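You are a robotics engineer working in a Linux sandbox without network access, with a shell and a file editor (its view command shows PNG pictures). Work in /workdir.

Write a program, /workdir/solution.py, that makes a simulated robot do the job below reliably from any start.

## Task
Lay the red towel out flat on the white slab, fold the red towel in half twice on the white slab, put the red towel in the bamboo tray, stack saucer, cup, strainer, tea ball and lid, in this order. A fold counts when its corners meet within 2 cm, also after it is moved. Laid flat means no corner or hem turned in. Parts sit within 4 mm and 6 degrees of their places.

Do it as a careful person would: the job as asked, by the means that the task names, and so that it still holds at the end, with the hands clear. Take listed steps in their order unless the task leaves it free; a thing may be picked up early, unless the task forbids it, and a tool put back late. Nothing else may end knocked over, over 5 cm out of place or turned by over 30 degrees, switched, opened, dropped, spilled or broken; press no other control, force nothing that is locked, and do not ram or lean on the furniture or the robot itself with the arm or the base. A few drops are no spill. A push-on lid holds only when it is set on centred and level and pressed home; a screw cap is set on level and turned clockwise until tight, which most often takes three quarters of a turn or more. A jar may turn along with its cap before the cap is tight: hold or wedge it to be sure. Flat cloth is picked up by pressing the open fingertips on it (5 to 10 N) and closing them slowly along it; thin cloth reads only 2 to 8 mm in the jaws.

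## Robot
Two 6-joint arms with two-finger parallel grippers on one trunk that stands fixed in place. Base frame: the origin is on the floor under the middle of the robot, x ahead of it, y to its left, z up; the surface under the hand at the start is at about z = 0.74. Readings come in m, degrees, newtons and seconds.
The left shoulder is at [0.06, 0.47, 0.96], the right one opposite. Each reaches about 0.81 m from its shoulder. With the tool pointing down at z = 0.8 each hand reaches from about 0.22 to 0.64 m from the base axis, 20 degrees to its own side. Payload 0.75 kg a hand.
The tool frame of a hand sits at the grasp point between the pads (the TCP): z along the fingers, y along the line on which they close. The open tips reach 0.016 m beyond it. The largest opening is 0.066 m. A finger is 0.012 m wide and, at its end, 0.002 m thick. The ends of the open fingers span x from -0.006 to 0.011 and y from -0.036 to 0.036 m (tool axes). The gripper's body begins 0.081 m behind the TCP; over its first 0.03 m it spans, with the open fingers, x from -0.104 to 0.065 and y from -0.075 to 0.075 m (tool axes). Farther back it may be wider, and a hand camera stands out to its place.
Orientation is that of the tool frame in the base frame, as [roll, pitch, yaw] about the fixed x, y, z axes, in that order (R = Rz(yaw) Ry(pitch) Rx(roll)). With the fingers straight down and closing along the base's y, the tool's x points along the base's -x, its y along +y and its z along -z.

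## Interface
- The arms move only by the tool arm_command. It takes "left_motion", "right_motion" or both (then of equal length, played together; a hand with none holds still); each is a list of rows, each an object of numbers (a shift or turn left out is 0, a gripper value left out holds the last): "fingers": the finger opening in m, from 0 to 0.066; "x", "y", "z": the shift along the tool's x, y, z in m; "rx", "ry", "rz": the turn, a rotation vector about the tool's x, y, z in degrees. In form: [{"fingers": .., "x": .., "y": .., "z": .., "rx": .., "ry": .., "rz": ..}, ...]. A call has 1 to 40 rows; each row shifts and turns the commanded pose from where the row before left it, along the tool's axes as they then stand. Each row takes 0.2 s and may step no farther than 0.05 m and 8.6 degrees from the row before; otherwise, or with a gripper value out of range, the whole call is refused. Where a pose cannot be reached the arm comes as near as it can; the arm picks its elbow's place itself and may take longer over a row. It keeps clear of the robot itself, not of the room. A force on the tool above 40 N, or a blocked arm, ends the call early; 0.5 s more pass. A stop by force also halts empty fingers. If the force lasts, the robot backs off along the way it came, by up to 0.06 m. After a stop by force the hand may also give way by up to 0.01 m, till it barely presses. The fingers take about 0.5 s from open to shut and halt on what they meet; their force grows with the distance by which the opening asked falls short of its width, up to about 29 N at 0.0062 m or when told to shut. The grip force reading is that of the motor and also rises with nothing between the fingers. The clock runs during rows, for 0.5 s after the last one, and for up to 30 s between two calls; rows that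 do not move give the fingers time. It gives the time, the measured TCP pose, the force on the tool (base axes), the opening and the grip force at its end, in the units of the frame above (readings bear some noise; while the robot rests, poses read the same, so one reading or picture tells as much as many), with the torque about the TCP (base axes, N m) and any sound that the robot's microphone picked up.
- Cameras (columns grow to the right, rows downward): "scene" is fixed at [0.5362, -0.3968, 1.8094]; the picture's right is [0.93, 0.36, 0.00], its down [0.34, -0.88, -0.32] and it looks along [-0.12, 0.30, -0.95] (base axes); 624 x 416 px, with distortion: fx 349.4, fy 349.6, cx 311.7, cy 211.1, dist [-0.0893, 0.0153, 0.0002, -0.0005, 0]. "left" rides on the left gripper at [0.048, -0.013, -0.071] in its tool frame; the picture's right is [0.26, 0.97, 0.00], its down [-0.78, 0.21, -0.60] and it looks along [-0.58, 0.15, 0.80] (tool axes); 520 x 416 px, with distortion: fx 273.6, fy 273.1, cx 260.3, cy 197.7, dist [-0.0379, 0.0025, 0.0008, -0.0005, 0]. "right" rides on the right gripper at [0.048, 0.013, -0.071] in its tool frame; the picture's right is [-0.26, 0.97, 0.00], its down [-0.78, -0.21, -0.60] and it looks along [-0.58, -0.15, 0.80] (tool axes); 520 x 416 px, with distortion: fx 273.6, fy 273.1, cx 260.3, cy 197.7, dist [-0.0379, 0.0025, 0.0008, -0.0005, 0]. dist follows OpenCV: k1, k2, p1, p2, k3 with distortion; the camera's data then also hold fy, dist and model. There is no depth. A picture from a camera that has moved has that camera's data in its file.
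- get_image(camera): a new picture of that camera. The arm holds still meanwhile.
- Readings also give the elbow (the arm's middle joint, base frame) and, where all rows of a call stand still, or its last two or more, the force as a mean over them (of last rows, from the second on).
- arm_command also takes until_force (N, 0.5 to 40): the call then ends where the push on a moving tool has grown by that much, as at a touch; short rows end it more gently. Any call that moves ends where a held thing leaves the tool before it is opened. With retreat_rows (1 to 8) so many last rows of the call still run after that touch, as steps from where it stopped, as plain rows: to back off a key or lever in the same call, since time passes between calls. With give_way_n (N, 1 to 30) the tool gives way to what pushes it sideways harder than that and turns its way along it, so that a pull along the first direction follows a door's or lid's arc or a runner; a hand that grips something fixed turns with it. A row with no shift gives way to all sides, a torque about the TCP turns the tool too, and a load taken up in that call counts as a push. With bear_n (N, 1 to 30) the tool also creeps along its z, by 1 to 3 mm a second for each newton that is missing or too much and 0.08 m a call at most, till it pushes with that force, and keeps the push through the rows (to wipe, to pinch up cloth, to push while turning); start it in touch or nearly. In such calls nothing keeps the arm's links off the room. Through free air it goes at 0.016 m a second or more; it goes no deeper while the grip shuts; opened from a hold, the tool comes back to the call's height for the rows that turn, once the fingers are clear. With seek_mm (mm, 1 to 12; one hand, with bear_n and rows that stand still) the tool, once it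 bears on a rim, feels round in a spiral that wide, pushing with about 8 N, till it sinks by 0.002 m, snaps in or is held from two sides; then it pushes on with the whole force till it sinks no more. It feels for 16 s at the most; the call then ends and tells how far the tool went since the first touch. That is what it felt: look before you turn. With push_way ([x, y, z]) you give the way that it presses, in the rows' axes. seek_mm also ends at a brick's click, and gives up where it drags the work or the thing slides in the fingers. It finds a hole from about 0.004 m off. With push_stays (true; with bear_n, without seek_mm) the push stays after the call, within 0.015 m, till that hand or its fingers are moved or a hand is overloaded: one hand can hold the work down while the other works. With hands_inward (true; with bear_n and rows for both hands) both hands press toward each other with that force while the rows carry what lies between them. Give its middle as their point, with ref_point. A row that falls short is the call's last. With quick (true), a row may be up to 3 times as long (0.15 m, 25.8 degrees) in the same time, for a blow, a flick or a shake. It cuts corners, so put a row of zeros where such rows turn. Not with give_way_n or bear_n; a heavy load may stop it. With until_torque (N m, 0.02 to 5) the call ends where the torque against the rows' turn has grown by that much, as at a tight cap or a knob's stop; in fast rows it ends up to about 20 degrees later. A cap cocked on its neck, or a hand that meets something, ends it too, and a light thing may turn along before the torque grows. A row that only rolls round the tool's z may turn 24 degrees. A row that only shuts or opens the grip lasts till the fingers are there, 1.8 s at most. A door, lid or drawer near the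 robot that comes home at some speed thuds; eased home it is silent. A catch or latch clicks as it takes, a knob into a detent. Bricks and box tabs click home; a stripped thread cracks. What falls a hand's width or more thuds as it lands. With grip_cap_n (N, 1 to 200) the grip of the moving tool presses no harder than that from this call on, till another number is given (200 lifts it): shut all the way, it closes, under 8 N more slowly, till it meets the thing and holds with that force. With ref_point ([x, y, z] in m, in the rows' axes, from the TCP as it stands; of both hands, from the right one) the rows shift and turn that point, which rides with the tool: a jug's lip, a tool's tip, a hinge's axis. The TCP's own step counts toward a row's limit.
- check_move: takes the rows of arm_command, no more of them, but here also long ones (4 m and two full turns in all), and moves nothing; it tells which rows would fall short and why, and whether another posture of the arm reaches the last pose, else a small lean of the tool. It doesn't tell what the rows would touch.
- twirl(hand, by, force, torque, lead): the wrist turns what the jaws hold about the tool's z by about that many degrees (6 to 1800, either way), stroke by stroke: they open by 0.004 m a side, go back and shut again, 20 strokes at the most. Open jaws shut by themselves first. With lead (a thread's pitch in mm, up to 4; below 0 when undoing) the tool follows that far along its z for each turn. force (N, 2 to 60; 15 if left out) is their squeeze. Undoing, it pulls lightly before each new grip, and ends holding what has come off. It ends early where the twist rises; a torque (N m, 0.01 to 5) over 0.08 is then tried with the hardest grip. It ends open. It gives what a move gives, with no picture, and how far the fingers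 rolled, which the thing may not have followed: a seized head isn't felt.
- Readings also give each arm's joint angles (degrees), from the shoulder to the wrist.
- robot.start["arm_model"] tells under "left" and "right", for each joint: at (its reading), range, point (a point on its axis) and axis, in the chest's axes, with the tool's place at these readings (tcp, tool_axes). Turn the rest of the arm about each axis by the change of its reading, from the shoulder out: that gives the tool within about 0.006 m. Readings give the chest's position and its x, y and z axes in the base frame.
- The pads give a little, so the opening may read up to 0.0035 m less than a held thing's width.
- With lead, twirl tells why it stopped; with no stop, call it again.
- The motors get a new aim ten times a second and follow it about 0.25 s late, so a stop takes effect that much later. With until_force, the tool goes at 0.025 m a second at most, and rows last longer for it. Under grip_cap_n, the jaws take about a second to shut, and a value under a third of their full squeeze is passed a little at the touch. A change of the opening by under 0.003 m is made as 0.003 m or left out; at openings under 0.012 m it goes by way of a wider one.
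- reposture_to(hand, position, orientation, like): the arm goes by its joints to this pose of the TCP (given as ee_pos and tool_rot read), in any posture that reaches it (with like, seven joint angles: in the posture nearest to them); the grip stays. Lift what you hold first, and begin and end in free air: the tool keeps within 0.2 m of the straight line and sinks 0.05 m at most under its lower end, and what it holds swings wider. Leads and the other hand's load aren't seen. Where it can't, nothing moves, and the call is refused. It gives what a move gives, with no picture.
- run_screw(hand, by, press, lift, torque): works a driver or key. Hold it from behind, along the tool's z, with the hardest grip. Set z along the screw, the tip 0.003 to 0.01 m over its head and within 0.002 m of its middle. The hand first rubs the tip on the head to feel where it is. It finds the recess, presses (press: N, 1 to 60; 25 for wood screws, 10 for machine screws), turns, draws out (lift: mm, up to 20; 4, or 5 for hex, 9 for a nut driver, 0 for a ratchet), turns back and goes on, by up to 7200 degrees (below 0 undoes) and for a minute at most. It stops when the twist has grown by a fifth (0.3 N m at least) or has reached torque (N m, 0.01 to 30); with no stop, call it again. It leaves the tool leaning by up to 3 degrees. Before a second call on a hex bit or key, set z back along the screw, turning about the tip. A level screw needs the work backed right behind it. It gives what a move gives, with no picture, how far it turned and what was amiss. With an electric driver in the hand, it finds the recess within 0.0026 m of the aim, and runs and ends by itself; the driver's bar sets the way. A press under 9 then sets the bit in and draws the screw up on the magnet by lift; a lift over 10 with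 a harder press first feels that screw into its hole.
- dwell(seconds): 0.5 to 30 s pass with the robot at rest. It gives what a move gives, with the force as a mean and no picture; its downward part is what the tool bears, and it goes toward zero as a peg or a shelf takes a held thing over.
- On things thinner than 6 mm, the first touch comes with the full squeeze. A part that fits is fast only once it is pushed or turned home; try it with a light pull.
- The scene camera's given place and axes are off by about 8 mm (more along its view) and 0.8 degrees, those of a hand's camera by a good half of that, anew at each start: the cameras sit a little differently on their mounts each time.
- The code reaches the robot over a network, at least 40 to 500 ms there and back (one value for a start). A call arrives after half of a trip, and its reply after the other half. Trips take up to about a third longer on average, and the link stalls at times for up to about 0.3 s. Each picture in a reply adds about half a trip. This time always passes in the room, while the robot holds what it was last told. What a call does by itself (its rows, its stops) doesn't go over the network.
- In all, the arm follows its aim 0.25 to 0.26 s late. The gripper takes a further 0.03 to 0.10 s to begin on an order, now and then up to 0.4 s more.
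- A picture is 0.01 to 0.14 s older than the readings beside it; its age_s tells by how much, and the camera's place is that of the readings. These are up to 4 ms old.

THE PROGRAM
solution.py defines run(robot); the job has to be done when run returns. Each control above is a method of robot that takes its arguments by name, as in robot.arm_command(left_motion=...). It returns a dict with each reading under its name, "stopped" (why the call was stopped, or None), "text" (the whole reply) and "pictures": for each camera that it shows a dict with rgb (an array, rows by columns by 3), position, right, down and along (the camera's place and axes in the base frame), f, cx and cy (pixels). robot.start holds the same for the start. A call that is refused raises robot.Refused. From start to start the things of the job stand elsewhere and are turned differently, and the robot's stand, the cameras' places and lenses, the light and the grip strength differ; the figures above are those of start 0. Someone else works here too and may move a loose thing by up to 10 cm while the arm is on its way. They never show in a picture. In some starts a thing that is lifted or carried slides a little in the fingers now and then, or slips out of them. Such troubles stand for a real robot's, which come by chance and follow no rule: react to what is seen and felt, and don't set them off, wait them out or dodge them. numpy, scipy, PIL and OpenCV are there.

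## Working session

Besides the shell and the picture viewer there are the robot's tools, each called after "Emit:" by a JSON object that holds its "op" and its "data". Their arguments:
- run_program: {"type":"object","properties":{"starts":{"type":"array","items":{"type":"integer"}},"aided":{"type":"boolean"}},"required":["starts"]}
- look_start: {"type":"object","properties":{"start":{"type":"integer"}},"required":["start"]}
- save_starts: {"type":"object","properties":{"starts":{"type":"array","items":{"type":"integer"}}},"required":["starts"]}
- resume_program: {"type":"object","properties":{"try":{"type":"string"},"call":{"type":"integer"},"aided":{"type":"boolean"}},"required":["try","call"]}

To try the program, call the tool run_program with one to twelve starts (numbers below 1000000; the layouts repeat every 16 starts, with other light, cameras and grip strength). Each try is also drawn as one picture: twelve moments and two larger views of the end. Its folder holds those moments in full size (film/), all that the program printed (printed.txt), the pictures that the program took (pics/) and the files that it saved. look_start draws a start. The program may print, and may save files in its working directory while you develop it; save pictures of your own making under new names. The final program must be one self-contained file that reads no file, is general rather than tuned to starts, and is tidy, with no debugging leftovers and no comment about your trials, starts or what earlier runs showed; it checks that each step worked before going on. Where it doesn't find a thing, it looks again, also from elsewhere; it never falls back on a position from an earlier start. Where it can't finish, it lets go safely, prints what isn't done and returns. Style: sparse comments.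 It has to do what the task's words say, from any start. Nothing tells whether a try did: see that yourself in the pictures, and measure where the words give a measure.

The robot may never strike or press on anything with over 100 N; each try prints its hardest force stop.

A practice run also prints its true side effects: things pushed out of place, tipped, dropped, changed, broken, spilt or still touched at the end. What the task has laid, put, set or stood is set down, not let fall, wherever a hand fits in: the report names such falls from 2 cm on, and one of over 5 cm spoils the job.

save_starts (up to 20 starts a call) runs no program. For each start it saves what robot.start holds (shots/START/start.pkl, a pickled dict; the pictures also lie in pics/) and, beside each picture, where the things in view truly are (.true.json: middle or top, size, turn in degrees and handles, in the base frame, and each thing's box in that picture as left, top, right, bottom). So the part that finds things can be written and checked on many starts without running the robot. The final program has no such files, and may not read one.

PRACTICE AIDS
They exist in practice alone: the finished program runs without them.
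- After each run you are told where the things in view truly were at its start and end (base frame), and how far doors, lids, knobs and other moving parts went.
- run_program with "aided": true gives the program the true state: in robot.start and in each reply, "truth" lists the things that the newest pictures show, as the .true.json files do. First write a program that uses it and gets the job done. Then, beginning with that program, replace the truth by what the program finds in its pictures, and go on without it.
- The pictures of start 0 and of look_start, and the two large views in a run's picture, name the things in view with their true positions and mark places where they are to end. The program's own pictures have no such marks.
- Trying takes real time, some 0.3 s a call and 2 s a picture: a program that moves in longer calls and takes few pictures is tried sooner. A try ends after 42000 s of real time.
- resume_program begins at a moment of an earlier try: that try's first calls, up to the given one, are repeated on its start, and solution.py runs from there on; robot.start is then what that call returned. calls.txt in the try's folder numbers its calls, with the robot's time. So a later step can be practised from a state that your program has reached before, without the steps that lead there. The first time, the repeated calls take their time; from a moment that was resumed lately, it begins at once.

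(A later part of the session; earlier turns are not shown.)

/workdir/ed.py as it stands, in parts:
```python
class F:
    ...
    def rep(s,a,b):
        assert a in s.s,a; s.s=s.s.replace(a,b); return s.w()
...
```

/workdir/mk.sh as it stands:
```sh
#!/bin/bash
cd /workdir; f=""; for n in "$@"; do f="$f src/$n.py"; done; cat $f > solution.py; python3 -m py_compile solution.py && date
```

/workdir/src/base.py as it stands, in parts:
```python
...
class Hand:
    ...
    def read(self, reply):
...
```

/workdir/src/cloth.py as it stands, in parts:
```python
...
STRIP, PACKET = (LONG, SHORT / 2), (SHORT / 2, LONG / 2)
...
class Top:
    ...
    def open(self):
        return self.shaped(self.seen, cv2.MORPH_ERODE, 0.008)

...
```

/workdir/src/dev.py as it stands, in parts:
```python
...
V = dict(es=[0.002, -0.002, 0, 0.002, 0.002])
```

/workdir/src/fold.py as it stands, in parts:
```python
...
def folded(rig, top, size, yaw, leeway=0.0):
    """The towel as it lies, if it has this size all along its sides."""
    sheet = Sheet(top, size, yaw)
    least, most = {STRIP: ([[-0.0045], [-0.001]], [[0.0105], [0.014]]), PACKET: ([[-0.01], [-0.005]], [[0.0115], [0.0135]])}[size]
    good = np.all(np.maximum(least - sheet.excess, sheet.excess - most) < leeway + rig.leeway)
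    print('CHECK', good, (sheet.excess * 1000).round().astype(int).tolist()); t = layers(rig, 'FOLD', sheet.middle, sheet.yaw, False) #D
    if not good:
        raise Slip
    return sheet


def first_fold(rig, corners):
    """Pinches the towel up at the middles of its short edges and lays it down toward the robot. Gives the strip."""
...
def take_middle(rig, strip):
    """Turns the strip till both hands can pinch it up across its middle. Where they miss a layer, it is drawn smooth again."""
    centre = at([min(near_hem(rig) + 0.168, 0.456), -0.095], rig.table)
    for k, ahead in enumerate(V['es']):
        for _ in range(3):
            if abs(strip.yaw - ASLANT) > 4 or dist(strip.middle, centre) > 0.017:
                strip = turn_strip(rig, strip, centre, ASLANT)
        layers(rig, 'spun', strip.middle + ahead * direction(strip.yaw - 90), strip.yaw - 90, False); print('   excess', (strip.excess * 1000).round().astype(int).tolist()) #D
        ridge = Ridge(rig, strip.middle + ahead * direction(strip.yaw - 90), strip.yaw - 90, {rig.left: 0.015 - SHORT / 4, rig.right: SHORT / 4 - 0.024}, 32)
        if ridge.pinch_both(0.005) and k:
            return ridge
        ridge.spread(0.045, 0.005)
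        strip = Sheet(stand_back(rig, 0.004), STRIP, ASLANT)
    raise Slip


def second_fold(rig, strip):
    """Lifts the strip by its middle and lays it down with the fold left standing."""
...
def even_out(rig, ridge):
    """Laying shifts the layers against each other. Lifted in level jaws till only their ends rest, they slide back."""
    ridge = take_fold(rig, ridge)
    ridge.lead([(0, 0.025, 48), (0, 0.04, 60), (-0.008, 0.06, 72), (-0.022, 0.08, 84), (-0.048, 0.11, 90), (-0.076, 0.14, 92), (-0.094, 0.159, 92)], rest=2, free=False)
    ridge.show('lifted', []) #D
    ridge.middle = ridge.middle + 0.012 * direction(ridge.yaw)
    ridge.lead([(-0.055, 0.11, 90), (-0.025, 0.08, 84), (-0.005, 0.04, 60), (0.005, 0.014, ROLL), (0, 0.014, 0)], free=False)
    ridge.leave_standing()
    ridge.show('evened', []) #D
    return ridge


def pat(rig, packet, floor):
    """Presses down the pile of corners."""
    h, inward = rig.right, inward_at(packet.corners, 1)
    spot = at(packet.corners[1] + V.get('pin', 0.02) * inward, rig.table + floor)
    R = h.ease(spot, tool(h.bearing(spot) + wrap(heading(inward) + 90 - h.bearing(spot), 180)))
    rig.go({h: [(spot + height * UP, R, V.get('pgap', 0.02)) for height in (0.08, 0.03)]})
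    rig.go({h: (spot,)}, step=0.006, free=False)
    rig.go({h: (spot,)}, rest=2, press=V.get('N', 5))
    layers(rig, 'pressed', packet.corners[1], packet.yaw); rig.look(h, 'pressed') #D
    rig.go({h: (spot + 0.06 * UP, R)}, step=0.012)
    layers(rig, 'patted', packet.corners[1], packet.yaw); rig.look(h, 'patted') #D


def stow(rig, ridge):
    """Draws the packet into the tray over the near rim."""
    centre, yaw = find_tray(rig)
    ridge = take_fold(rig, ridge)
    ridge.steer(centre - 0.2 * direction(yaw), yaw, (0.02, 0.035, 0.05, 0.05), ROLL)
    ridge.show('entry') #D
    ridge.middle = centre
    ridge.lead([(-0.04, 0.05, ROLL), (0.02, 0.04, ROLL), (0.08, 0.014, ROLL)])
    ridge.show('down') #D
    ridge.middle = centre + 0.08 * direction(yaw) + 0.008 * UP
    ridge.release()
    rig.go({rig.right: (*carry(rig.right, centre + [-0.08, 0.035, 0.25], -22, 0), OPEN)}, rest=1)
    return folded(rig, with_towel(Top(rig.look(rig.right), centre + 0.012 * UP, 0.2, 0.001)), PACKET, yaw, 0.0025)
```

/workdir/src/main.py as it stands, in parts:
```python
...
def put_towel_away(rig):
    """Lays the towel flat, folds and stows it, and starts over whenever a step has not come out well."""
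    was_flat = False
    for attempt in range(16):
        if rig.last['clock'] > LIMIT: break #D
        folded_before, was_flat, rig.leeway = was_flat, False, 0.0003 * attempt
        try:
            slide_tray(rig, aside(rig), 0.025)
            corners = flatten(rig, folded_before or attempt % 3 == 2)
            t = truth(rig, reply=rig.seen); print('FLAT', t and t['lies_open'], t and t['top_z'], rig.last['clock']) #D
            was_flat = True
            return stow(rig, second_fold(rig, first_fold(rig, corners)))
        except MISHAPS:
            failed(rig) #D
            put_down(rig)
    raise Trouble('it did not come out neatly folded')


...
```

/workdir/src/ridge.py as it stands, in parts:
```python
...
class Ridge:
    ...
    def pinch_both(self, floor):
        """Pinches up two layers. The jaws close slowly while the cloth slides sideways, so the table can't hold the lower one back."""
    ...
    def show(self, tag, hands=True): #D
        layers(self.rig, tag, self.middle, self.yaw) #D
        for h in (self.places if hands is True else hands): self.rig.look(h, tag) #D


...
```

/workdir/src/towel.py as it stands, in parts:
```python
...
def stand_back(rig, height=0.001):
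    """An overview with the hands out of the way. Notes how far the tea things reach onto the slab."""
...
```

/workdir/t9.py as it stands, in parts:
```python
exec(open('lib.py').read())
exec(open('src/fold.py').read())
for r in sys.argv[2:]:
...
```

```bash
cd /workdir; python3 - <<'E'
from ed import F
f=F('fold')
f.rep("enumerate(V['es']):","X")
s=open('src/fold.py').read()
s=s.replace("for k, ahead in X","for ahead in (0.0005, 0.002, 0.0, 0.002, 0.001):").replace("if ridge.pinch_both(0.005) and k:","if ridge.pinch_both(0.005):")
s=s.replace("V.get('pin', 0.02)","0.02").replace("V.get('pgap', 0.02)","0.02").replace("V.get('N', 5)","5")
s=s.replace("def pat(rig, packet, floor):","def pat(rig, packet):").replace("rig.table + floor)\n    R = h.ease","rig.table + 0.004)\n    R = h.ease")
s=s.replace("centre + [-0.08, 0.035, 0.25], -22, 0)","centre + [0.033, 0.045, 0.25], -15, yaw)")
s=s.replace("""    ridge.show('evened', []) #D
    return ridge
""","""    ridge.show('evened', []) #D
    pat(rig, folded(rig, stand_back(rig, 0.005), PACKET, ridge.yaw, 0.0015))
    return ridge
""")
s=s.replace("[[0.0115], [0.0135]]","[[0.0115], [0.012]]")
open('src/fold.py','w').write(s)
s=open('src/main.py').read()
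s=s.replace("return stow(rig, second_fold(rig, first_fold(rig, corners)))","return stow(rig, even_out(rig, second_fold(rig, first_fold(rig, corners))))")
open('src/main.py','w').write(s)
E
cat ed.py; cat src/towel.py; cat p11.py; python3 p11.py 181 | tail -30
```

```text
class F:
    def __init__(s,n): s.n=n if '.' in n else f'/workdir/src/{n}.py'; s.s=open(s.n).read()
    def cut(s,a,b,new=''):
        i=s.s.index(a); j=s.s.index(b,i) if b else len(s.s); s.s=s.s[:i]+new+s.s[j:]; return s.w()
    def rep(s,a,b):
        assert a in s.s,a; s.s=s.s.replace(a,b); return s.w()
    def w(s): open(s.n,'w').write(s.s); return s


# ---------------------------------------------------------------- handling the towel

BITE = 0.022        # how far inside a corner the fingers close


def holds(h):
    return 0.0007 < h.gap < 0.016


def other(rig, h):
    return rig.right if h is rig.left else rig.left


def nearer_hand(rig, p):
    return min(rig.hands, key=lambda h: dist(h.shoulder, p))


def nearest_x(rig):
    return max(rig.slab[0] - 0.2, 0.245)


def has_room(rig, points):
    """Whether a hand there keeps clear of the robot's stand and the tea things."""
    return (points[..., 0] > nearest_x(rig) - 0.015) & (points[..., 1] < rig.border - 0.03)


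def carry(h, p, tilt=0.0, yaw=None):
    p = np.array(p, float)
    return p, h.lean(p, yaw, tilt)


def draw(rig, path, **options):
    """Moves hands that hold the towel through these poses. Raises Slip if one loses it."""
    for _ in range(3):
        played = rig.go({h: [poses[h] for poses in path] for h in path[0]}, **options)
        if not all(holds(h) for h in path[0]):
            print('   SLIP', [(h.gap, h.tip) for h in path[0]]) #D
            raise Slip
        if played:
            break
        path = path[int(np.argmin([sum(np.linalg.norm(h.tip - poses[h][0]) for h in poses) for poses in path])):]


def with_towel(top):
    if not list(top.outlines()):
        raise Trouble('the towel was not found')
    return top


def overview(rig, height=0.001):
    top = Top(rig.look(), rig.slab + [0, -0.1, height], 0.56, 0.002)
    top.seen[int(top.pixels(rig.slab + [0.31, 0, 0])[1]):] = False      # beyond the table
    return with_towel(top)


def stand_back(rig, height=0.001):
    """An overview with the hands out of the way. Notes how far the tea things reach onto the slab."""
    park(rig)
    top = overview(rig, height)
    dark = (top.rgb[..., 0] < 0.6) & top.seen & ~top.shaped(top.cloth, cv2.MORPH_DILATE, 0.012)
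    slab = cv2.fillConvexPoly(np.zeros(dark.shape, np.uint8), top.pixels(rectangle(rig.slab, rig.slab_yaw, SLAB, 0)).astype(np.int32), 1)
    patches, count = ndimage.label(top.shaped(dark & (slab > 0), cv2.MORPH_OPEN, 0.014))
    spans = [top.places(np.argwhere(patches == k + 1)[:, ::-1])[:, 1] - rig.slab[1] for k in range(count)]
    rig.border = rig.slab[1] + max(min([0.24] + [y.min() for y in spans if y.max() > 0.235]), 0.12)
    return top


def facing(h, p, distance=0.12):
    """A pose from which the open fingers point at p."""
    tools = [tool(h.bearing(p), tilt) for tilt in sorted(range(-40, 60, 2), key=abs)]
    R = next((R for R in tools if h.reaches(p - distance * R[:, 2], R, 4)), None)
    if R is None:
        raise Slip
    return p - distance * R[:, 2], R, OPEN


def hover(rig, spots):
    """A close view of each hand's spot."""
    rig.go({h: facing(h, at(p, rig.table)) for h, p in spots.items()})
    return {h: Top(rig.look(h), at(p, rig.table + 0.001), 0.15, 0.001) for h, p in spots.items()}


def squeeze(rig, hands):
    """Jaws that meet soft cloth early stop with little force; shut anew, they press it flat."""
    for _ in range(2):
        weak = [h for h in hands if holds(h) and h.grip < 12]
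        if weak:
            rig.go({h: (None, None, h.gap + 0.003) for h in weak}, free=False)
            rig.go({h: (None, None, 0) for h in weak}, rest=1, free=False)


def pinch(rig, poses, force=1.0):
    """Gathers the cloth with the fingertips on the table, and eases off to shut them."""
    rig.go({h: [(p + 0.05 * UP, R, OPEN), (p + 0.012 * UP, R)] for h, (p, R) in poses.items()})
    rig.settle(poses, 0.002)
    rig.go({h: (p - 0.002 * UP, R) for h, (p, R) in poses.items()}, step=0.005, free=False)
    down = {h: h.aim for h in poses}
    e1 = {h: h.tip - poses[h][0] for h in poses} #D
    for _ in range(3):
        rows = int(max(h.gap for h in poses) / 0.009) + 1
        if rig.send({h: [(h.pushing(down[h], -force * UP), w) for w in [None, *np.linspace(h.gap, 0.014, rows + 1)[1:]]] for h in poses}, free=False):
            break
    for _ in range(3):
        if rig.send({h: [(down[h], 0)] * 2 for h in poses}, free=False):
            break
    g0 = {h: (h.gap, h.grip) for h in poses} #D
    squeeze(rig, poses)
    for h in poses: print('  pinch', h.name, poses[h][0][:2], 'tilt %.0f' % np.degrees(np.arccos(-poses[h][1][2, 2])), 'down', (e1[h] * 1000).round(1), 'shut', ((h.tip - poses[h][0]) * 1000).round(1), 'gap', h.gap, h.grip, g0[h], 't', rig.last['clock']) #D
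    return all(holds(h) for h in poses)


def let_go(rig, hands):
    rig.go({h: [(None, None, max(h.gap, 0.012)), (None, None, max(h.gap, 0.024)), (h.tip + 0.05 * UP,),
                (*carry(h, at(h.tip, max(h.tip[2] + 0.05, rig.table + 0.12))), OPEN)] for h in hands}, step=0.02)


def put_down(rig):
    """Draws what the hands hold down onto the table and lets go."""
    holding = [h for h in rig.hands if holds(h)]
    for hands in [h for h in rig.hands if h not in holding], holding:
        if hands and hands is holding and hands[0].tip[2] > rig.table + 0.04:
            middle = np.mean([h.tip for h in hands], 0)
            end = at([0.3 if middle[0] > 0.42 else 0.5, 0.06 * sum(h.side for h in hands) - 0.02], rig.table + 0.03)
            rig.go({h: (h.tip + end - middle,) for h in hands}, step=0.02, free=False)
        if hands:
            rig.fingers(hands, 0.03)
            rig.go({h: (at(h.tip, max(h.tip[2], rig.table + 0.14)),) for h in hands})
            park(rig, hands)


def slide(rig, start, goal, spots, stretch_by=0.0):
    """Moves the towel from start to goal (centre, heading) under fingertips pressed on each hand's spot (ahead, left)."""
    def poses(share, height):
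        centre, yaw = (a + share * (b - a) for a, b in zip(start, goal))
        taut = 1 + stretch_by * share
        places = {h: at(centre + ahead * direction(yaw) + taut * left * direction(yaw + 90), rig.table + height) for h, (ahead, left) in spots.items()}
        return {h: (p, h.ease(p, tool(yaw - (start[1] + goal[1]) / 2 - 45 * h.side), 1), 0.03) for h, p in places.items()}

    for height in (0.08, 0.015):
        rig.go(poses(0, height))
    rig.go(poses(0, -0.004), step=0.006, free=False)
    rig.go({h: [poses(share, -0.004)[h] for share in (0.33, 0.67, 1)] for h in spots}, step=0.01, free=False)
    rig.go(poses(1, 0.06), step=0.015)


def pull(rig, sheet, shift):
    """Draws the spread towel along the table by its leading side. Gives it as it lies then."""
    centre, spot = sheet.corners.mean(0), unit(at(shift, 0)) * [0.07, 0.15, 0]
    slide(rig, (centre, 0.0), (centre + shift + 0.008 * unit(shift), 0.0), {nearer_hand(rig, centre + spot + shift): spot[:2]})
    return Sheet(stand_back(rig))


def turn_strip(rig, strip, centre, yaw):
    """Slides the towel that is folded once there, and draws it smooth on the way. Gives it as it lies then."""
    out = 0.13 - np.clip(strip.waist[1] + 0.006, 0, 0.04) / 2
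    slide(rig, (strip.middle, strip.yaw), (centre, yaw), {h: (0, out * h.side) for h in rig.hands}, 0.135 / out - 1)
    return Sheet(stand_back(rig, 0.004), STRIP, yaw)
import glob,re,sys,numpy as np
R=[]
for run in sys.argv[1:]:
  for d in sorted(glob.glob(f'runs/{run}_*')):
    last=None; ex=None; tray=False
    for l in open(d+'/mine.txt'):
        if l.startswith('freed'): last='slab'
        if l.startswith('down t'): last='tray'
        if l.startswith('flat'): last=None
        if l.startswith('CHECK'): ex=np.array(eval(l.split(' ',2)[2])); ok=l.split()[1]
        m=re.match(r'FOLD t=\d+ pairs (\d+) (\d+) cross (\d+) (\d+) all (\d+) (\[\[.*?\]\])',l)
        if m and last:
            v=[int(m[i]) for i in range(1,6)]; c=np.array(eval(m[6]))
            xy=np.linalg.norm(c[:,None,:2]-c[:,:2],axis=2).max()
            R.append((last,v[4],max(v[:4]),int(round(xy)),ok,d[5:],ex.tolist())); last=None
for r in sorted(R):
    if r[1]<45 or r[4]=='True': print(*r)
slab 15 12 14 True 181_start119 [[7, 7, 6, 6, 5, 3, 2], [6, 8, 6, 6, 7, 8, 3]]
slab 16 13 16 True 181_start126 [[2, 4, 5, 6, 5, 3, 3], [3, 9, 7, 9, 8, 9, 8]]
slab 18 15 13 True 181_start116 [[5, 6, 5, 6, 6, 5, 6], [4, 6, 6, 6, 7, 7, 5]]
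slab 22 19 23 False 181_start120 [[13, 12, 10, 9, 7, 3, -3], [8, 6, 5, 5, 6, 9, 10]]
slab 22 21 16 True 181_start108 [[1, 3, 1, 1, 0, 0, 1], [2, 2, 4, 3, 2, 4, 4]]
slab 22 21 22 True 181_start123 [[6, 6, 5, 5, 5, 2, 0], [5, 7, 7, 6, 6, 6, 4]]
slab 25 18 22 True 181_start121 [[7, 6, 4, 3, 3, 0, -2], [6, 6, 7, 8, 7, 9, 5]]
slab 26 26 26 True 181_start123 [[6, 7, 6, 7, 6, 4, 4], [8, 7, 8, 6, 6, 7, 4]]
slab 33 26 32 False 181_start121 [[12, 14, 13, 11, 10, 7, 5], [-2, 11, 14, 18, 20, 21, 22]]
slab 41 41 41 True 181_start125 [[7, 7, 6, 7, 5, 2, 1], [7, 9, 7, 8, 10, 11, 11]]
tray 7 7 6 True 181_start119 [[8, 8, 8, 8, 7, 8, 4], [5, 6, 6, 6, 7, 7, 7]]
tray 10 10 9 True 181_start126 [[1, 3, 3, 4, 3, -3, -8], [3, 7, 5, 5, 6, 7, 7]]
tray 11 11 8 False 181_start123 [[7, 4, -2, -7, -12, -16, -19], [4, 4, 4, 4, 4, 5, 6]]
tray 14 13 9 True 181_start121 [[4, 4, 2, 2, 2, -4, -10], [8, 4, 2, 2, 1, 2, 1]]
tray 16 14 10 True 181_start116 [[6, 5, 4, 4, 3, 2, 2], [2, 6, 6, 5, 5, 5, 6]]
tray 17 16 10 True 181_start125 [[6, 7, 5, 6, 5, 6, 3], [5, 6, 6, 7, 8, 10, 12]]
tray 18 18 6 True 181_start108 [[4, 4, 3, 3, 2, -3, -9], [2, 1, 2, 2, 2, 5, 5]]
tray 22 22 17 False 181_start123 [[3, 0, -6, -12, -15, -20, -19], [3, 6, 7, 6, 5, 5, 6]]
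```

```bash
cd /workdir; python3 - <<'E'
from ed import F
f=F('fold')
f.rep("[[0.0115], [0.012]]","[[0.0115], [0.0108]]").rep("PACKET, ridge.yaw, 0.0015))","PACKET, ridge.yaw, 0.003))").rep("PACKET, yaw, 0.0025)","PACKET, yaw, 0.004)")
F('e62').rep("1100, 1600, 0","650, 1100, 750")
E
./mk.sh base cam calib cloth dev towel ridge flat tray fold parts tea main e62; python3 final.py /tmp/final.py; grep -n "V\[\|V\.get" solution.py | head
```

```text
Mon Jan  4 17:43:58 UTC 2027
2101 lines; longest 168 ; prints: ["print(f'Not done: {what} ({reason}).')"]
```

Emit:
{"op": "run_program", "data": {"starts": [128,129,130,131,132,133,134,135,136,137,138,139], "aided": true}}

```text
start 128: the program ran to its end; ended at 791 s after 443 calls; force stops 0; side effects: none; picture: runs/188_start128/film.png
truly, at the start (base frame, m): red towel middle [0.526, 0.111, 0.76], its own corners [[0.582, 0.207, 0.742], [0.473, 0.121, 0.741], [0.503, -0.007, 0.741], [0.597, 0.148, 0.744]], 25% lying open; white slab top [0.448, -0.02, 0.74], turned -90.0 degrees; towel tray top [0.464, -0.36, 0.746], turned -104.0 degrees; green saucer middle [0.318, 0.258, 0.757], turned -25.0 degrees; green tea cup middle [0.421, 0.372, 0.783], turned -90.0 degrees; tea strainer middle [0.634, 0.316, 0.761], turned 72.0 degrees; pressed tea ball middle [0.535, 0.277, 0.762], turned -91.0 degrees; green cup lid middle [0.309, 0.372, 0.766], turned 86.0 degrees; tea board middle [0.423, 0.325, 0.747], turned -90.0 degrees; bamboo tray middle [0.464, -0.36, 0.751], turned -104.0 degrees
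truly, at the end (base frame, m): red towel middle [0.453, -0.365, 0.749], its own corners [[0.377, -0.277, 0.753], [0.378, -0.277, 0.751], [0.384, -0.278, 0.747], [0.382, -0.28, 0.754]], 27% lying open; white slab top [0.448, -0.02, 0.74], turned -90.0 degrees; towel tray top [0.468, -0.367, 0.746], turned -106.0 degrees; green saucer middle [0.318, 0.258, 0.757], turned -25.0 degrees; green tea cup middle [0.32, 0.257, 0.788], turned -113.0 degrees; green cup lid middle [0.319, 0.258, 0.833], turned 70.0 degrees; bamboo tray middle [0.468, -0.367, 0.751], turned -106.0 degrees; tea board middle [0.423, 0.325, 0.747], turned -90.0 degrees
RESULT t=604 pairs 2 8 cross 6 7 all 9 [[-108, 62, 13], [-107, 62, 11], [-101, 62, 7], [-103, 60, 14]]
TEA [('2.2', '31'), ('1.4', '14'), ('1.4', '-7'), ('0.0', '31')] 791.1

start 129: the program ran to its end; ended at 872 s after 481 calls; force stops 0; side effects: none; picture: runs/188_start129/film.png
truly, at the start (base frame, m): red towel middle [0.51, 0.071, 0.762], its own corners [[0.546, 0.179, 0.742], [0.462, 0.062, 0.741], [0.536, -0.044, 0.741], [0.604, 0.168, 0.741]], 24% lying open; white slab top [0.448, -0.02, 0.74], turned -90.0 degrees; towel tray top [0.408, -0.34, 0.746], turned -89.0 degrees; green saucer middle [0.306, 0.364, 0.757], turned -4.0 degrees; green tea cup middle [0.402, 0.37, 0.783], turned -92.0 degrees; tea strainer middle [0.427, 0.254, 0.771], turned -108.0 degrees; pressed tea ball middle [0.512, 0.27, 0.762], turned -94.0 degrees; green cup lid middle [0.548, 0.386, 0.766], turned 112.0 degrees; tea board middle [0.402, 0.323, 0.747], turned -92.0 degrees; bamboo tray middle [0.408, -0.34, 0.751], turned -89.0 degrees
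truly, at the end (base frame, m): red towel middle [0.409, -0.334, 0.749], its own corners [[0.321, -0.262, 0.757], [0.326, -0.262, 0.747], [0.32, -0.264, 0.749], [0.319, -0.262, 0.75]], 26% lying open; white slab top [0.448, -0.02, 0.74], turned -90.0 degrees; towel tray top [0.414, -0.34, 0.746], turned -90.0 degrees; green saucer middle [0.306, 0.364, 0.757], turned -4.0 degrees; green tea cup middle [0.305, 0.365, 0.788], turned -99.0 degrees; green cup lid middle [0.304, 0.367, 0.833], turned 102.0 degrees; tea board middle [0.402, 0.323, 0.747], turned -92.0 degrees; bamboo tray middle [0.414, -0.34, 0.751], turned -90.0 degrees
RESULT t=700 pairs 11 2 cross 7 7 all 11 [[-89, 80, 17], [-84, 80, 7], [-90, 78, 9], [-91, 80, 10]]
TEA [('1.4', '31'), ('2.0', '14'), ('2.0', '-7'), ('1.0', '31')] 871.9

start 130: the program ran to its end; ended at 1070 s after 583 calls; force stops 0; side effects: none; picture: runs/188_start130/film.png
truly, at the start (base frame, m): red towel middle [0.595, 0.174, 0.762], its own corners [[0.614, 0.284, 0.742], [0.545, 0.157, 0.741], [0.584, 0.044, 0.741], [0.68, 0.236, 0.741]], 23% lying open; white slab top [0.448, 0.03, 0.74], turned -90.0 degrees; towel tray top [0.466, -0.365, 0.746], turned -78.0 degrees; green saucer middle [0.314, 0.348, 0.757], turned -168.0 degrees; green tea cup middle [0.676, 0.348, 0.773], turned 108.0 degrees; tea strainer middle [0.435, 0.305, 0.771], turned 163.0 degrees; pressed tea ball middle [0.535, 0.327, 0.762], turned -91.0 degrees; green cup lid middle [0.483, 0.446, 0.766], turned 3.0 degrees; tea board middle [0.423, 0.375, 0.747], turned -90.0 degrees; bamboo tray middle [0.466, -0.365, 0.751], turned -78.0 degrees
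truly, at the end (base frame, m): red towel middle [0.407, -0.059, 0.742], its own corners [[0.291, -0.226, 0.741], [0.598, -0.005, 0.741], [0.596, -0.005, 0.751], [0.297, -0.223, 0.747]], 51% lying open; white slab top [0.448, 0.03, 0.74], turned -90.0 degrees; towel tray top [0.472, -0.37, 0.746], turned -81.0 degrees; green saucer middle [0.314, 0.348, 0.757], turned -168.0 degrees; green tea cup middle [0.676, 0.348, 0.773], turned 108.0 degrees; tea strainer middle [0.435, 0.305, 0.771], turned 163.0 degrees; pressed tea ball middle [0.535, 0.327, 0.762], turned -91.0 degrees; green cup lid middle [0.483, 0.446, 0.766], turned 3.0 degrees; tea board middle [0.423, 0.375, 0.747], turned -90.0 degrees; bamboo tray middle [0.472, -0.37, 0.751], turned -81.0 degrees
Not done: folding the towel into the tray (it did not come out neatly folded).
RESULT t=1067 pairs 378 370 cross 9 10 all 378 [[-148, 173, 1], [196, 331, 1], [194, 331, 11], [-142, 175, 7]]

start 131: the program ran to its end; ended at 931 s after 550 calls; force stops 0; side effects: none; picture: runs/188_start131/film.png
truly, at the start (base frame, m): red towel middle [0.507, 0.098, 0.762], its own corners [[0.529, 0.206, 0.741], [0.463, 0.086, 0.741], [0.537, -0.018, 0.741], [0.594, 0.16, 0.741]], 22% lying open; white slab top [0.448, -0.02, 0.74], turned -90.0 degrees; towel tray top [0.44, -0.411, 0.746], turned -95.0 degrees; green saucer middle [0.344, 0.3, 0.757], turned -163.0 degrees; green tea cup middle [0.472, 0.353, 0.783], turned -87.0 degrees; tea strainer middle [0.499, 0.272, 0.771], turned 15.0 degrees; pressed tea ball middle [0.591, 0.264, 0.762], turned -89.0 degrees; green cup lid middle [0.711, 0.282, 0.756], turned -15.0 degrees; tea board middle [0.476, 0.307, 0.747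], turned -87.0 degrees; bamboo tray middle [0.44, -0.411, 0.751], turned -95.0 degrees
truly, at the end (base frame, m): red towel middle [0.407, -0.044, 0.742], its own corners [[0.466, 0.154, 0.741], [0.472, -0.238, 0.741], [0.471, -0.238, 0.744], [0.468, 0.151, 0.742]], 50% lying open; white slab top [0.448, -0.02, 0.74], turned -90.0 degrees; towel tray top [0.444, -0.413, 0.746], turned -97.0 degrees; green saucer middle [0.344, 0.3, 0.757], turned -163.0 degrees; green tea cup middle [0.472, 0.353, 0.783], turned -87.0 degrees; tea strainer middle [0.499, 0.272, 0.771], turned 15.0 degrees; pressed tea ball middle [0.591, 0.264, 0.762], turned -89.0 degrees; green cup lid middle [0.711, 0.282, 0.756], turned -15.0 degrees; bamboo tray middle [0.444, -0.413, 0.751], turned -97.0 degrees; tea board middle [0.476, 0.307, 0.747], turned -87.0 degrees
Not done: folding the towel into the tray (it did not come out neatly folded).
RESULT t=928 pairs 392 389 cross 4 3 all 392 [[-33, 566, 1], [10, 176, 1], [9, 176, 4], [-31, 563, 2]]

start 132: the program ran to its end; ended at 810 s after 424 calls; force stops 0; side effects: none; picture: runs/188_start132/film.png
truly, at the start (base frame, m): red towel middle [0.569, 0.129, 0.764], its own corners [[0.626, 0.22, 0.741], [0.52, 0.125, 0.741], [0.514, 0.022, 0.741], [0.688, 0.154, 0.741]], 22% lying open; white slab top [0.448, 0.03, 0.74], turned -90.0 degrees; towel tray top [0.437, -0.258, 0.746], turned -76.0 degrees; green saucer middle [0.302, 0.361, 0.757], turned 94.0 degrees; green tea cup middle [0.408, 0.405, 0.783], turned -88.0 degrees; tea strainer middle [0.439, 0.311, 0.771], turned -88.0 degrees; pressed tea ball middle [0.526, 0.315, 0.762], turned -89.0 degrees; green cup lid middle [0.678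, 0.369, 0.756], turned -109.0 degrees; tea board middle [0.412, 0.358, 0.747], turned -88.0 degrees; bamboo tray middle [0.437, -0.258, 0.751], turned -76.0 degrees
truly, at the end (base frame, m): red towel middle [0.427, -0.28, 0.75], its own corners [[0.321, -0.243, 0.749], [0.316, -0.251, 0.754], [0.323, -0.243, 0.76], [0.322, -0.243, 0.747]], 27% lying open; white slab top [0.448, 0.03, 0.74], turned -90.0 degrees; towel tray top [0.439, -0.262, 0.746], turned -77.0 degrees; green saucer middle [0.302, 0.361, 0.757], turned 94.0 degrees; green tea cup middle [0.408, 0.405, 0.783], turned -88.0 degrees; tea strainer middle [0.439, 0.311, 0.771], turned -88.0 degrees; pressed tea ball middle [0.526, 0.315, 0.762], turned -89.0 degrees; green cup lid middle [0.678, 0.369, 0.756], turned -109.0 degrees; tea board middle [0.412, 0.358, 0.747], turned -88.0 degrees; bamboo tray middle [0.439, -0.262, 0.751], turned -77.0 degrees
RESULT t=807 pairs 11 13 cross 2 12 all 13 [[-109, 45, 9], [-116, 39, 14], [-107, 45, 20], [-108, 45, 7]]

start 133: the program ran to its end; ended at 906 s after 478 calls; force stops 0; side effects: none; picture: runs/188_start133/film.png
truly, at the start (base frame, m): red towel middle [0.585, 0.047, 0.761], its own corners [[0.565, 0.155, 0.741], [0.541, 0.019, 0.742], [0.63, -0.052, 0.741], [0.652, 0.103, 0.741]], 20% lying open; white slab top [0.498, -0.02, 0.74], turned -90.0 degrees; towel tray top [0.433, -0.326, 0.746], turned -94.0 degrees; green saucer middle [0.365, 0.244, 0.757], turned 48.0 degrees; green tea cup middle [0.52, 0.365, 0.783], turned -104.0 degrees; tea strainer middle [0.504, 0.241, 0.771], turned 36.0 degrees; pressed tea ball middle [0.596, 0.276, 0.762], turned -91.0 degrees; green cup lid middle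 [0.645, 0.346, 0.763], turned -104.0 degrees; tea board middle [0.484, 0.323, 0.747], turned -90.0 degrees; bamboo tray middle [0.433, -0.326, 0.751], turned -94.0 degrees
truly, at the end (base frame, m): red towel middle [0.398, -0.062, 0.746], its own corners [[0.455, 0.045, 0.741], [0.445, 0.044, 0.743], [0.5, -0.016, 0.741], [0.495, -0.008, 0.741]], 29% lying open; white slab top [0.498, -0.02, 0.74], turned -90.0 degrees; towel tray top [0.434, -0.329, 0.746], turned -97.0 degrees; green saucer middle [0.365, 0.244, 0.757], turned 48.0 degrees; green tea cup middle [0.52, 0.365, 0.783], turned -104.0 degrees; tea strainer middle [0.504, 0.241, 0.771], turned 36.0 degrees; pressed tea ball middle [0.596, 0.276, 0.762], turned -91.0 degrees; green cup lid middle [0.645, 0.346, 0.763], turned -104.0 degrees; bamboo tray middle [0.434, -0.329, 0.751], turned -97.0 degrees; tea board middle [0.484, 0.323, 0.747], turned -90.0 degrees
Not done: folding the towel into the tray (it did not come out neatly folded).
RESULT t=903 pairs 10 9 cross 66 81 all 81 [[-13, 373, 1], [-23, 371, 3], [37, 316, 1], [31, 324, 1]]

start 134: the program ran to its end; ended at 944 s after 541 calls; force stops 0; side effects: none; picture: runs/188_start134/film.png
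truly, at the start (base frame, m): red towel middle [0.565, 0.076, 0.762], its own corners [[0.61, 0.183, 0.741], [0.508, 0.082, 0.742], [0.561, -0.024, 0.741], [0.677, 0.101, 0.749]], 19% lying open; white slab top [0.498, -0.02, 0.74], turned -90.0 degrees; towel tray top [0.459, -0.415, 0.746], turned -82.0 degrees; green saucer middle [0.325, 0.243, 0.757], turned 113.0 degrees; green tea cup middle [0.451, 0.369, 0.783], turned -90.0 degrees; tea strainer middle [0.469, 0.25, 0.771], turned -160.0 degrees; pressed tea ball middle [0.565, 0.274, 0.762], turned -92.0 degrees; green cup lid middle [0.586, 0.392, 0.766], turned -164.0 degrees; tea board middle [0.453, 0.322, 0.747], turned -90.0 degrees; bamboo tray middle [0.459, -0.415, 0.751], turned -82.0 degrees
truly, at the end (base frame, m): red towel middle [0.451, -0.425, 0.75], its own corners [[0.353, -0.364, 0.751], [0.351, -0.368, 0.75], [0.36, -0.366, 0.749], [0.355, -0.365, 0.758]], 26% lying open; white slab top [0.498, -0.02, 0.74], turned -90.0 degrees; towel tray top [0.459, -0.418, 0.746], turned -84.0 degrees; green saucer middle [0.325, 0.243, 0.757], turned 113.0 degrees; green tea cup middle [0.451, 0.369, 0.783], turned -90.0 degrees; tea strainer middle [0.469, 0.25, 0.771], turned -160.0 degrees; pressed tea ball middle [0.565, 0.274, 0.762], turned -92.0 degrees; green cup lid middle [0.586, 0.392, 0.766], turned -164.0 degrees; bamboo tray middle [0.459, -0.418, 0.751], turned -84.0 degrees; tea board middle [0.453, 0.322, 0.747], turned -90.0 degrees
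RESULT t=942 pairs 5 10 cross 7 9 all 10 [[-101, 67, 11], [-104, 63, 10], [-95, 64, 9], [-99, 66, 18]]

start 135: the program ran to its end; ended at 958 s after 506 calls; force stops 0; side effects: none; picture: runs/188_start135/film.png
truly, at the start (base frame, m): red towel middle [0.567, 0.102, 0.761], its own corners [[0.609, 0.216, 0.742], [0.519, 0.11, 0.741], [0.555, -0.01, 0.741], [0.668, 0.121, 0.741]], 25% lying open; white slab top [0.448, 0.03, 0.74], turned -90.0 degrees; towel tray top [0.386, -0.348, 0.746], turned -88.0 degrees; green saucer middle [0.681, 0.282, 0.747], turned -93.0 degrees; green tea cup middle [0.311, 0.442, 0.783], turned 166.0 degrees; tea strainer middle [0.433, 0.316, 0.771], turned 85.0 degrees; pressed tea ball middle [0.51, 0.318, 0.762], turned -92.0 degrees; green cup lid middle [0.565, 0.407, 0.762], turned -7.0 degrees; tea board middle [0.399, 0.367, 0.747], turned -91.0 degrees; bamboo tray middle [0.386, -0.348, 0.751], turned -88.0 degrees
truly, at the end (base frame, m): red towel middle [0.407, -0.074, 0.744], its own corners [[0.498, -0.023, 0.741], [0.513, -0.033, 0.745], [0.504, -0.005, 0.747], [0.499, -0.011, 0.741]], 29% lying open; white slab top [0.448, 0.03, 0.74], turned -90.0 degrees; towel tray top [0.388, -0.351, 0.746], turned -91.0 degrees; green saucer middle [0.681, 0.282, 0.747], turned -93.0 degrees; green tea cup middle [0.311, 0.442, 0.783], turned 166.0 degrees; tea strainer middle [0.433, 0.316, 0.771], turned 85.0 degrees; pressed tea ball middle [0.51, 0.318, 0.762], turned -92.0 degrees; green cup lid middle [0.565, 0.407, 0.762], turned -7.0 degrees; tea board middle [0.399, 0.367, 0.747], turned -91.0 degrees; bamboo tray middle [0.388, -0.351, 0.751], turned -91.0 degrees
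Not done: folding the towel into the tray (it did not come out neatly folded).
RESULT t=956 pairs 18 10 cross 12 29 all 29 [[111, 326, 1], [126, 316, 5], [117, 344, 7], [112, 338, 1]]

start 136: the program ran to its end; ended at 755 s after 461 calls; force stops 0; side effects: none; picture: runs/188_start136/film.png
truly, at the start (base frame, m): red towel middle [0.578, 0.054, 0.761], its own corners [[0.61, 0.162, 0.741], [0.527, 0.043, 0.741], [0.551, -0.066, 0.741], [0.642, 0.111, 0.741]], 19% lying open; white slab top [0.498, -0.07, 0.74], turned -90.0 degrees; towel tray top [0.456, -0.425, 0.746], turned -86.0 degrees; green saucer middle [0.426, 0.22, 0.757], turned -86.0 degrees; green tea cup middle [0.51, 0.302, 0.783], turned -86.0 degrees; tea strainer middle [0.544, 0.209, 0.771], turned -86.0 degrees; pressed tea ball middle [0.631, 0.216, 0.762], turned -87.0 degrees; green cup lid middle [0.612, 0.305, 0.766], turned -86.0 degrees; tea board middle [0.515, 0.255, 0.747], turned -86.0 degrees
truly, at the end (base frame, m): red towel middle [0.444, -0.432, 0.749], its own corners [[0.344, -0.381, 0.755], [0.348, -0.377, 0.747], [0.344, -0.379, 0.749], [0.341, -0.385, 0.749]], 27% lying open; white slab top [0.498, -0.07, 0.74], turned -90.0 degrees; towel tray top [0.463, -0.429, 0.746], turned -89.0 degrees; green saucer middle [0.426, 0.22, 0.757], turned -86.0 degrees; green tea cup middle [0.426, 0.22, 0.788], turned -99.0 degrees; green cup lid middle [0.425, 0.219, 0.833], turned -101.0 degrees; bamboo tray middle [0.463, -0.429, 0.751], turned -89.0 degrees
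RESULT t=579 pairs 10 7 cross 8 5 all 11 [[-113, 55, 15], [-109, 59, 7], [-113, 57, 9], [-116, 51, 9]]
TEA [('0.0', '31'), ('1.4', '14'), ('1.0', '-7'), ('0.0', '31')] 755.0

start 137: the program ran to its end; ended at 822 s after 460 calls; force stops 0; side effects: none; picture: runs/188_start137/film.png
truly, at the start (base frame, m): red towel middle [0.563, 0.052, 0.76], its own corners [[0.603, 0.163, 0.741], [0.512, 0.047, 0.741], [0.54, -0.07, 0.741], [0.663, 0.089, 0.741]], 22% lying open; white slab top [0.448, -0.02, 0.74], turned -90.0 degrees; towel tray top [0.435, -0.298, 0.746], turned -84.0 degrees; green saucer middle [0.303, 0.278, 0.757], turned -137.0 degrees; green tea cup middle [0.668, 0.216, 0.773], turned -141.0 degrees; tea strainer middle [0.464, 0.261, 0.771], turned 169.0 degrees; pressed tea ball middle [0.53, 0.27, 0.762], turned -87.0 degrees; green cup lid middle [0.551, 0.357, 0.766], turned -88.0 degrees; tea board middle [0.415, 0.309, 0.747], turned -86.0 degrees; bamboo tray middle [0.435, -0.298, 0.751], turned -84.0 degrees
truly, at the end (base frame, m): red towel middle [0.431, -0.317, 0.749], its own corners [[0.341, -0.253, 0.755], [0.337, -0.258, 0.747], [0.333, -0.259, 0.748], [0.331, -0.255, 0.749]], 26% lying open; white slab top [0.448, -0.02, 0.74], turned -90.0 degrees; towel tray top [0.442, -0.305, 0.746], turned -87.0 degrees; green saucer middle [0.303, 0.278, 0.757], turned -137.0 degrees; green tea cup middle [0.668, 0.216, 0.773], turned -141.0 degrees; tea strainer middle [0.464, 0.261, 0.771], turned 169.0 degrees; pressed tea ball middle [0.53, 0.27, 0.762], turned -87.0 degrees; green cup lid middle [0.551, 0.357, 0.766], turned -88.0 degrees; tea board middle [0.415, 0.309, 0.747], turned -86.0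 degrees; bamboo tray middle [0.442, -0.305, 0.751], turned -87.0 degrees
RESULT t=819 pairs 10 5 cross 12 4 all 12 [[-90, 55, 15], [-94, 51, 7], [-98, 50, 8], [-100, 54, 9]]

start 138: the program ran to its end; ended at 923 s after 438 calls; force stops 0; side effects: none; picture: runs/188_start138/film.png
truly, at the start (base frame, m): red towel middle [0.554, 0.105, 0.76], its own corners [[0.548, 0.225, 0.74], [0.489, 0.09, 0.741], [0.607, 0.009, 0.741], [0.583, 0.228, 0.741]], 27% lying open; white slab top [0.448, -0.02, 0.74], turned -90.0 degrees; towel tray top [0.421, -0.305, 0.746], turned -81.0 degrees; green saucer middle [0.315, 0.262, 0.758], turned -87.0 degrees; green tea cup middle [0.4, 0.342, 0.783], turned -87.0 degrees; tea strainer middle [0.49, 0.325, 0.772], turned -34.0 degrees; pressed tea ball middle [0.52, 0.254, 0.763], turned -97.0 degrees; green cup lid middle [0.747, 0.298, 0.756], turned -51.0 degrees; tea board middle [0.405, 0.295, 0.748], turned -87.0 degrees; bamboo tray middle [0.421, -0.305, 0.751], turned -81.0 degrees
truly, at the end (base frame, m): red towel middle [0.398, -0.119, 0.745], its own corners [[0.494, -0.075, 0.741], [0.486, -0.065, 0.763], [0.497, -0.061, 0.742], [0.496, -0.064, 0.741]], 25% lying open; white slab top [0.448, -0.02, 0.74], turned -90.0 degrees; towel tray top [0.425, -0.308, 0.746], turned -83.0 degrees; green saucer middle [0.28, 0.248, 0.757], turned -104.0 degrees; green tea cup middle [0.386, 0.3, 0.783], turned -104.0 degrees; tea strainer middle [0.467, 0.258, 0.771], turned -50.0 degrees; pressed tea ball middle [0.475, 0.181, 0.762], turned -85.0 degrees; green cup lid middle [0.747, 0.298, 0.756], turned -51.0 degrees; bamboo tray middle [0.425, -0.308, 0.751], turned -83.0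 degrees; tea board middle [0.377, 0.254, 0.747], turned -104.0 degrees
Not done: folding the towel into the tray (it did not come out neatly folded).
RESULT t=920 pairs 25 3 cross 11 24 all 25 [[107, 219, 1], [100, 230, 23], [112, 232, 2], [111, 229, 1]]

start 139: the program ran to its end; ended at 824 s after 470 calls; force stops 0; side effects: none; picture: runs/188_start139/film.png
truly, at the start (base frame, m): red towel middle [0.598, 0.093, 0.761], its own corners [[0.636, 0.204, 0.742], [0.543, 0.086, 0.741], [0.574, -0.04, 0.741], [0.655, 0.157, 0.741]], 24% lying open; white slab top [0.498, 0.03, 0.74], turned -90.0 degrees; towel tray top [0.462, -0.335, 0.746], turned -120.0 degrees; green saucer middle [0.381, 0.341, 0.757], turned -93.0 degrees; green tea cup middle [0.542, 0.432, 0.783], turned -154.0 degrees; tea strainer middle [0.497, 0.316, 0.771], turned -93.0 degrees; pressed tea ball middle [0.584, 0.312, 0.762], turned -94.0 degrees; green cup lid middle [0.676, 0.446, 0.756], turned -137.0 degrees; bamboo tray middle [0.462, -0.335, 0.751], turned -120.0 degrees
truly, at the end (base frame, m): red towel middle [0.418, -0.065, 0.742], its own corners [[0.6, -0.025, 0.741], [0.306, -0.224, 0.741], [0.304, -0.226, 0.747], [0.6, -0.027, 0.742]], 48% lying open; white slab top [0.498, 0.03, 0.74], turned -90.0 degrees; towel tray top [0.465, -0.336, 0.746], turned -120.0 degrees; green saucer middle [0.381, 0.341, 0.757], turned -93.0 degrees; green tea cup middle [0.542, 0.432, 0.783], turned -154.0 degrees; tea strainer middle [0.497, 0.316, 0.771], turned -93.0 degrees; pressed tea ball middle [0.584, 0.312, 0.762], turned -94.0 degrees; green cup lid middle [0.676, 0.446, 0.756], turned -137.0 degrees; tea board middle [0.474, 0.365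, 0.747], turned -93.0 degrees; bamboo tray middle [0.465, -0.336, 0.751], turned -120.0 degrees
Not done: folding the towel into the tray (it did not come out neatly folded).
RESULT t=822 pairs 355 357 cross 2 7 all 358 [[-37, 338, 1], [-195, 20, 1], [-196, 17, 7], [-36, 336, 2]]
```

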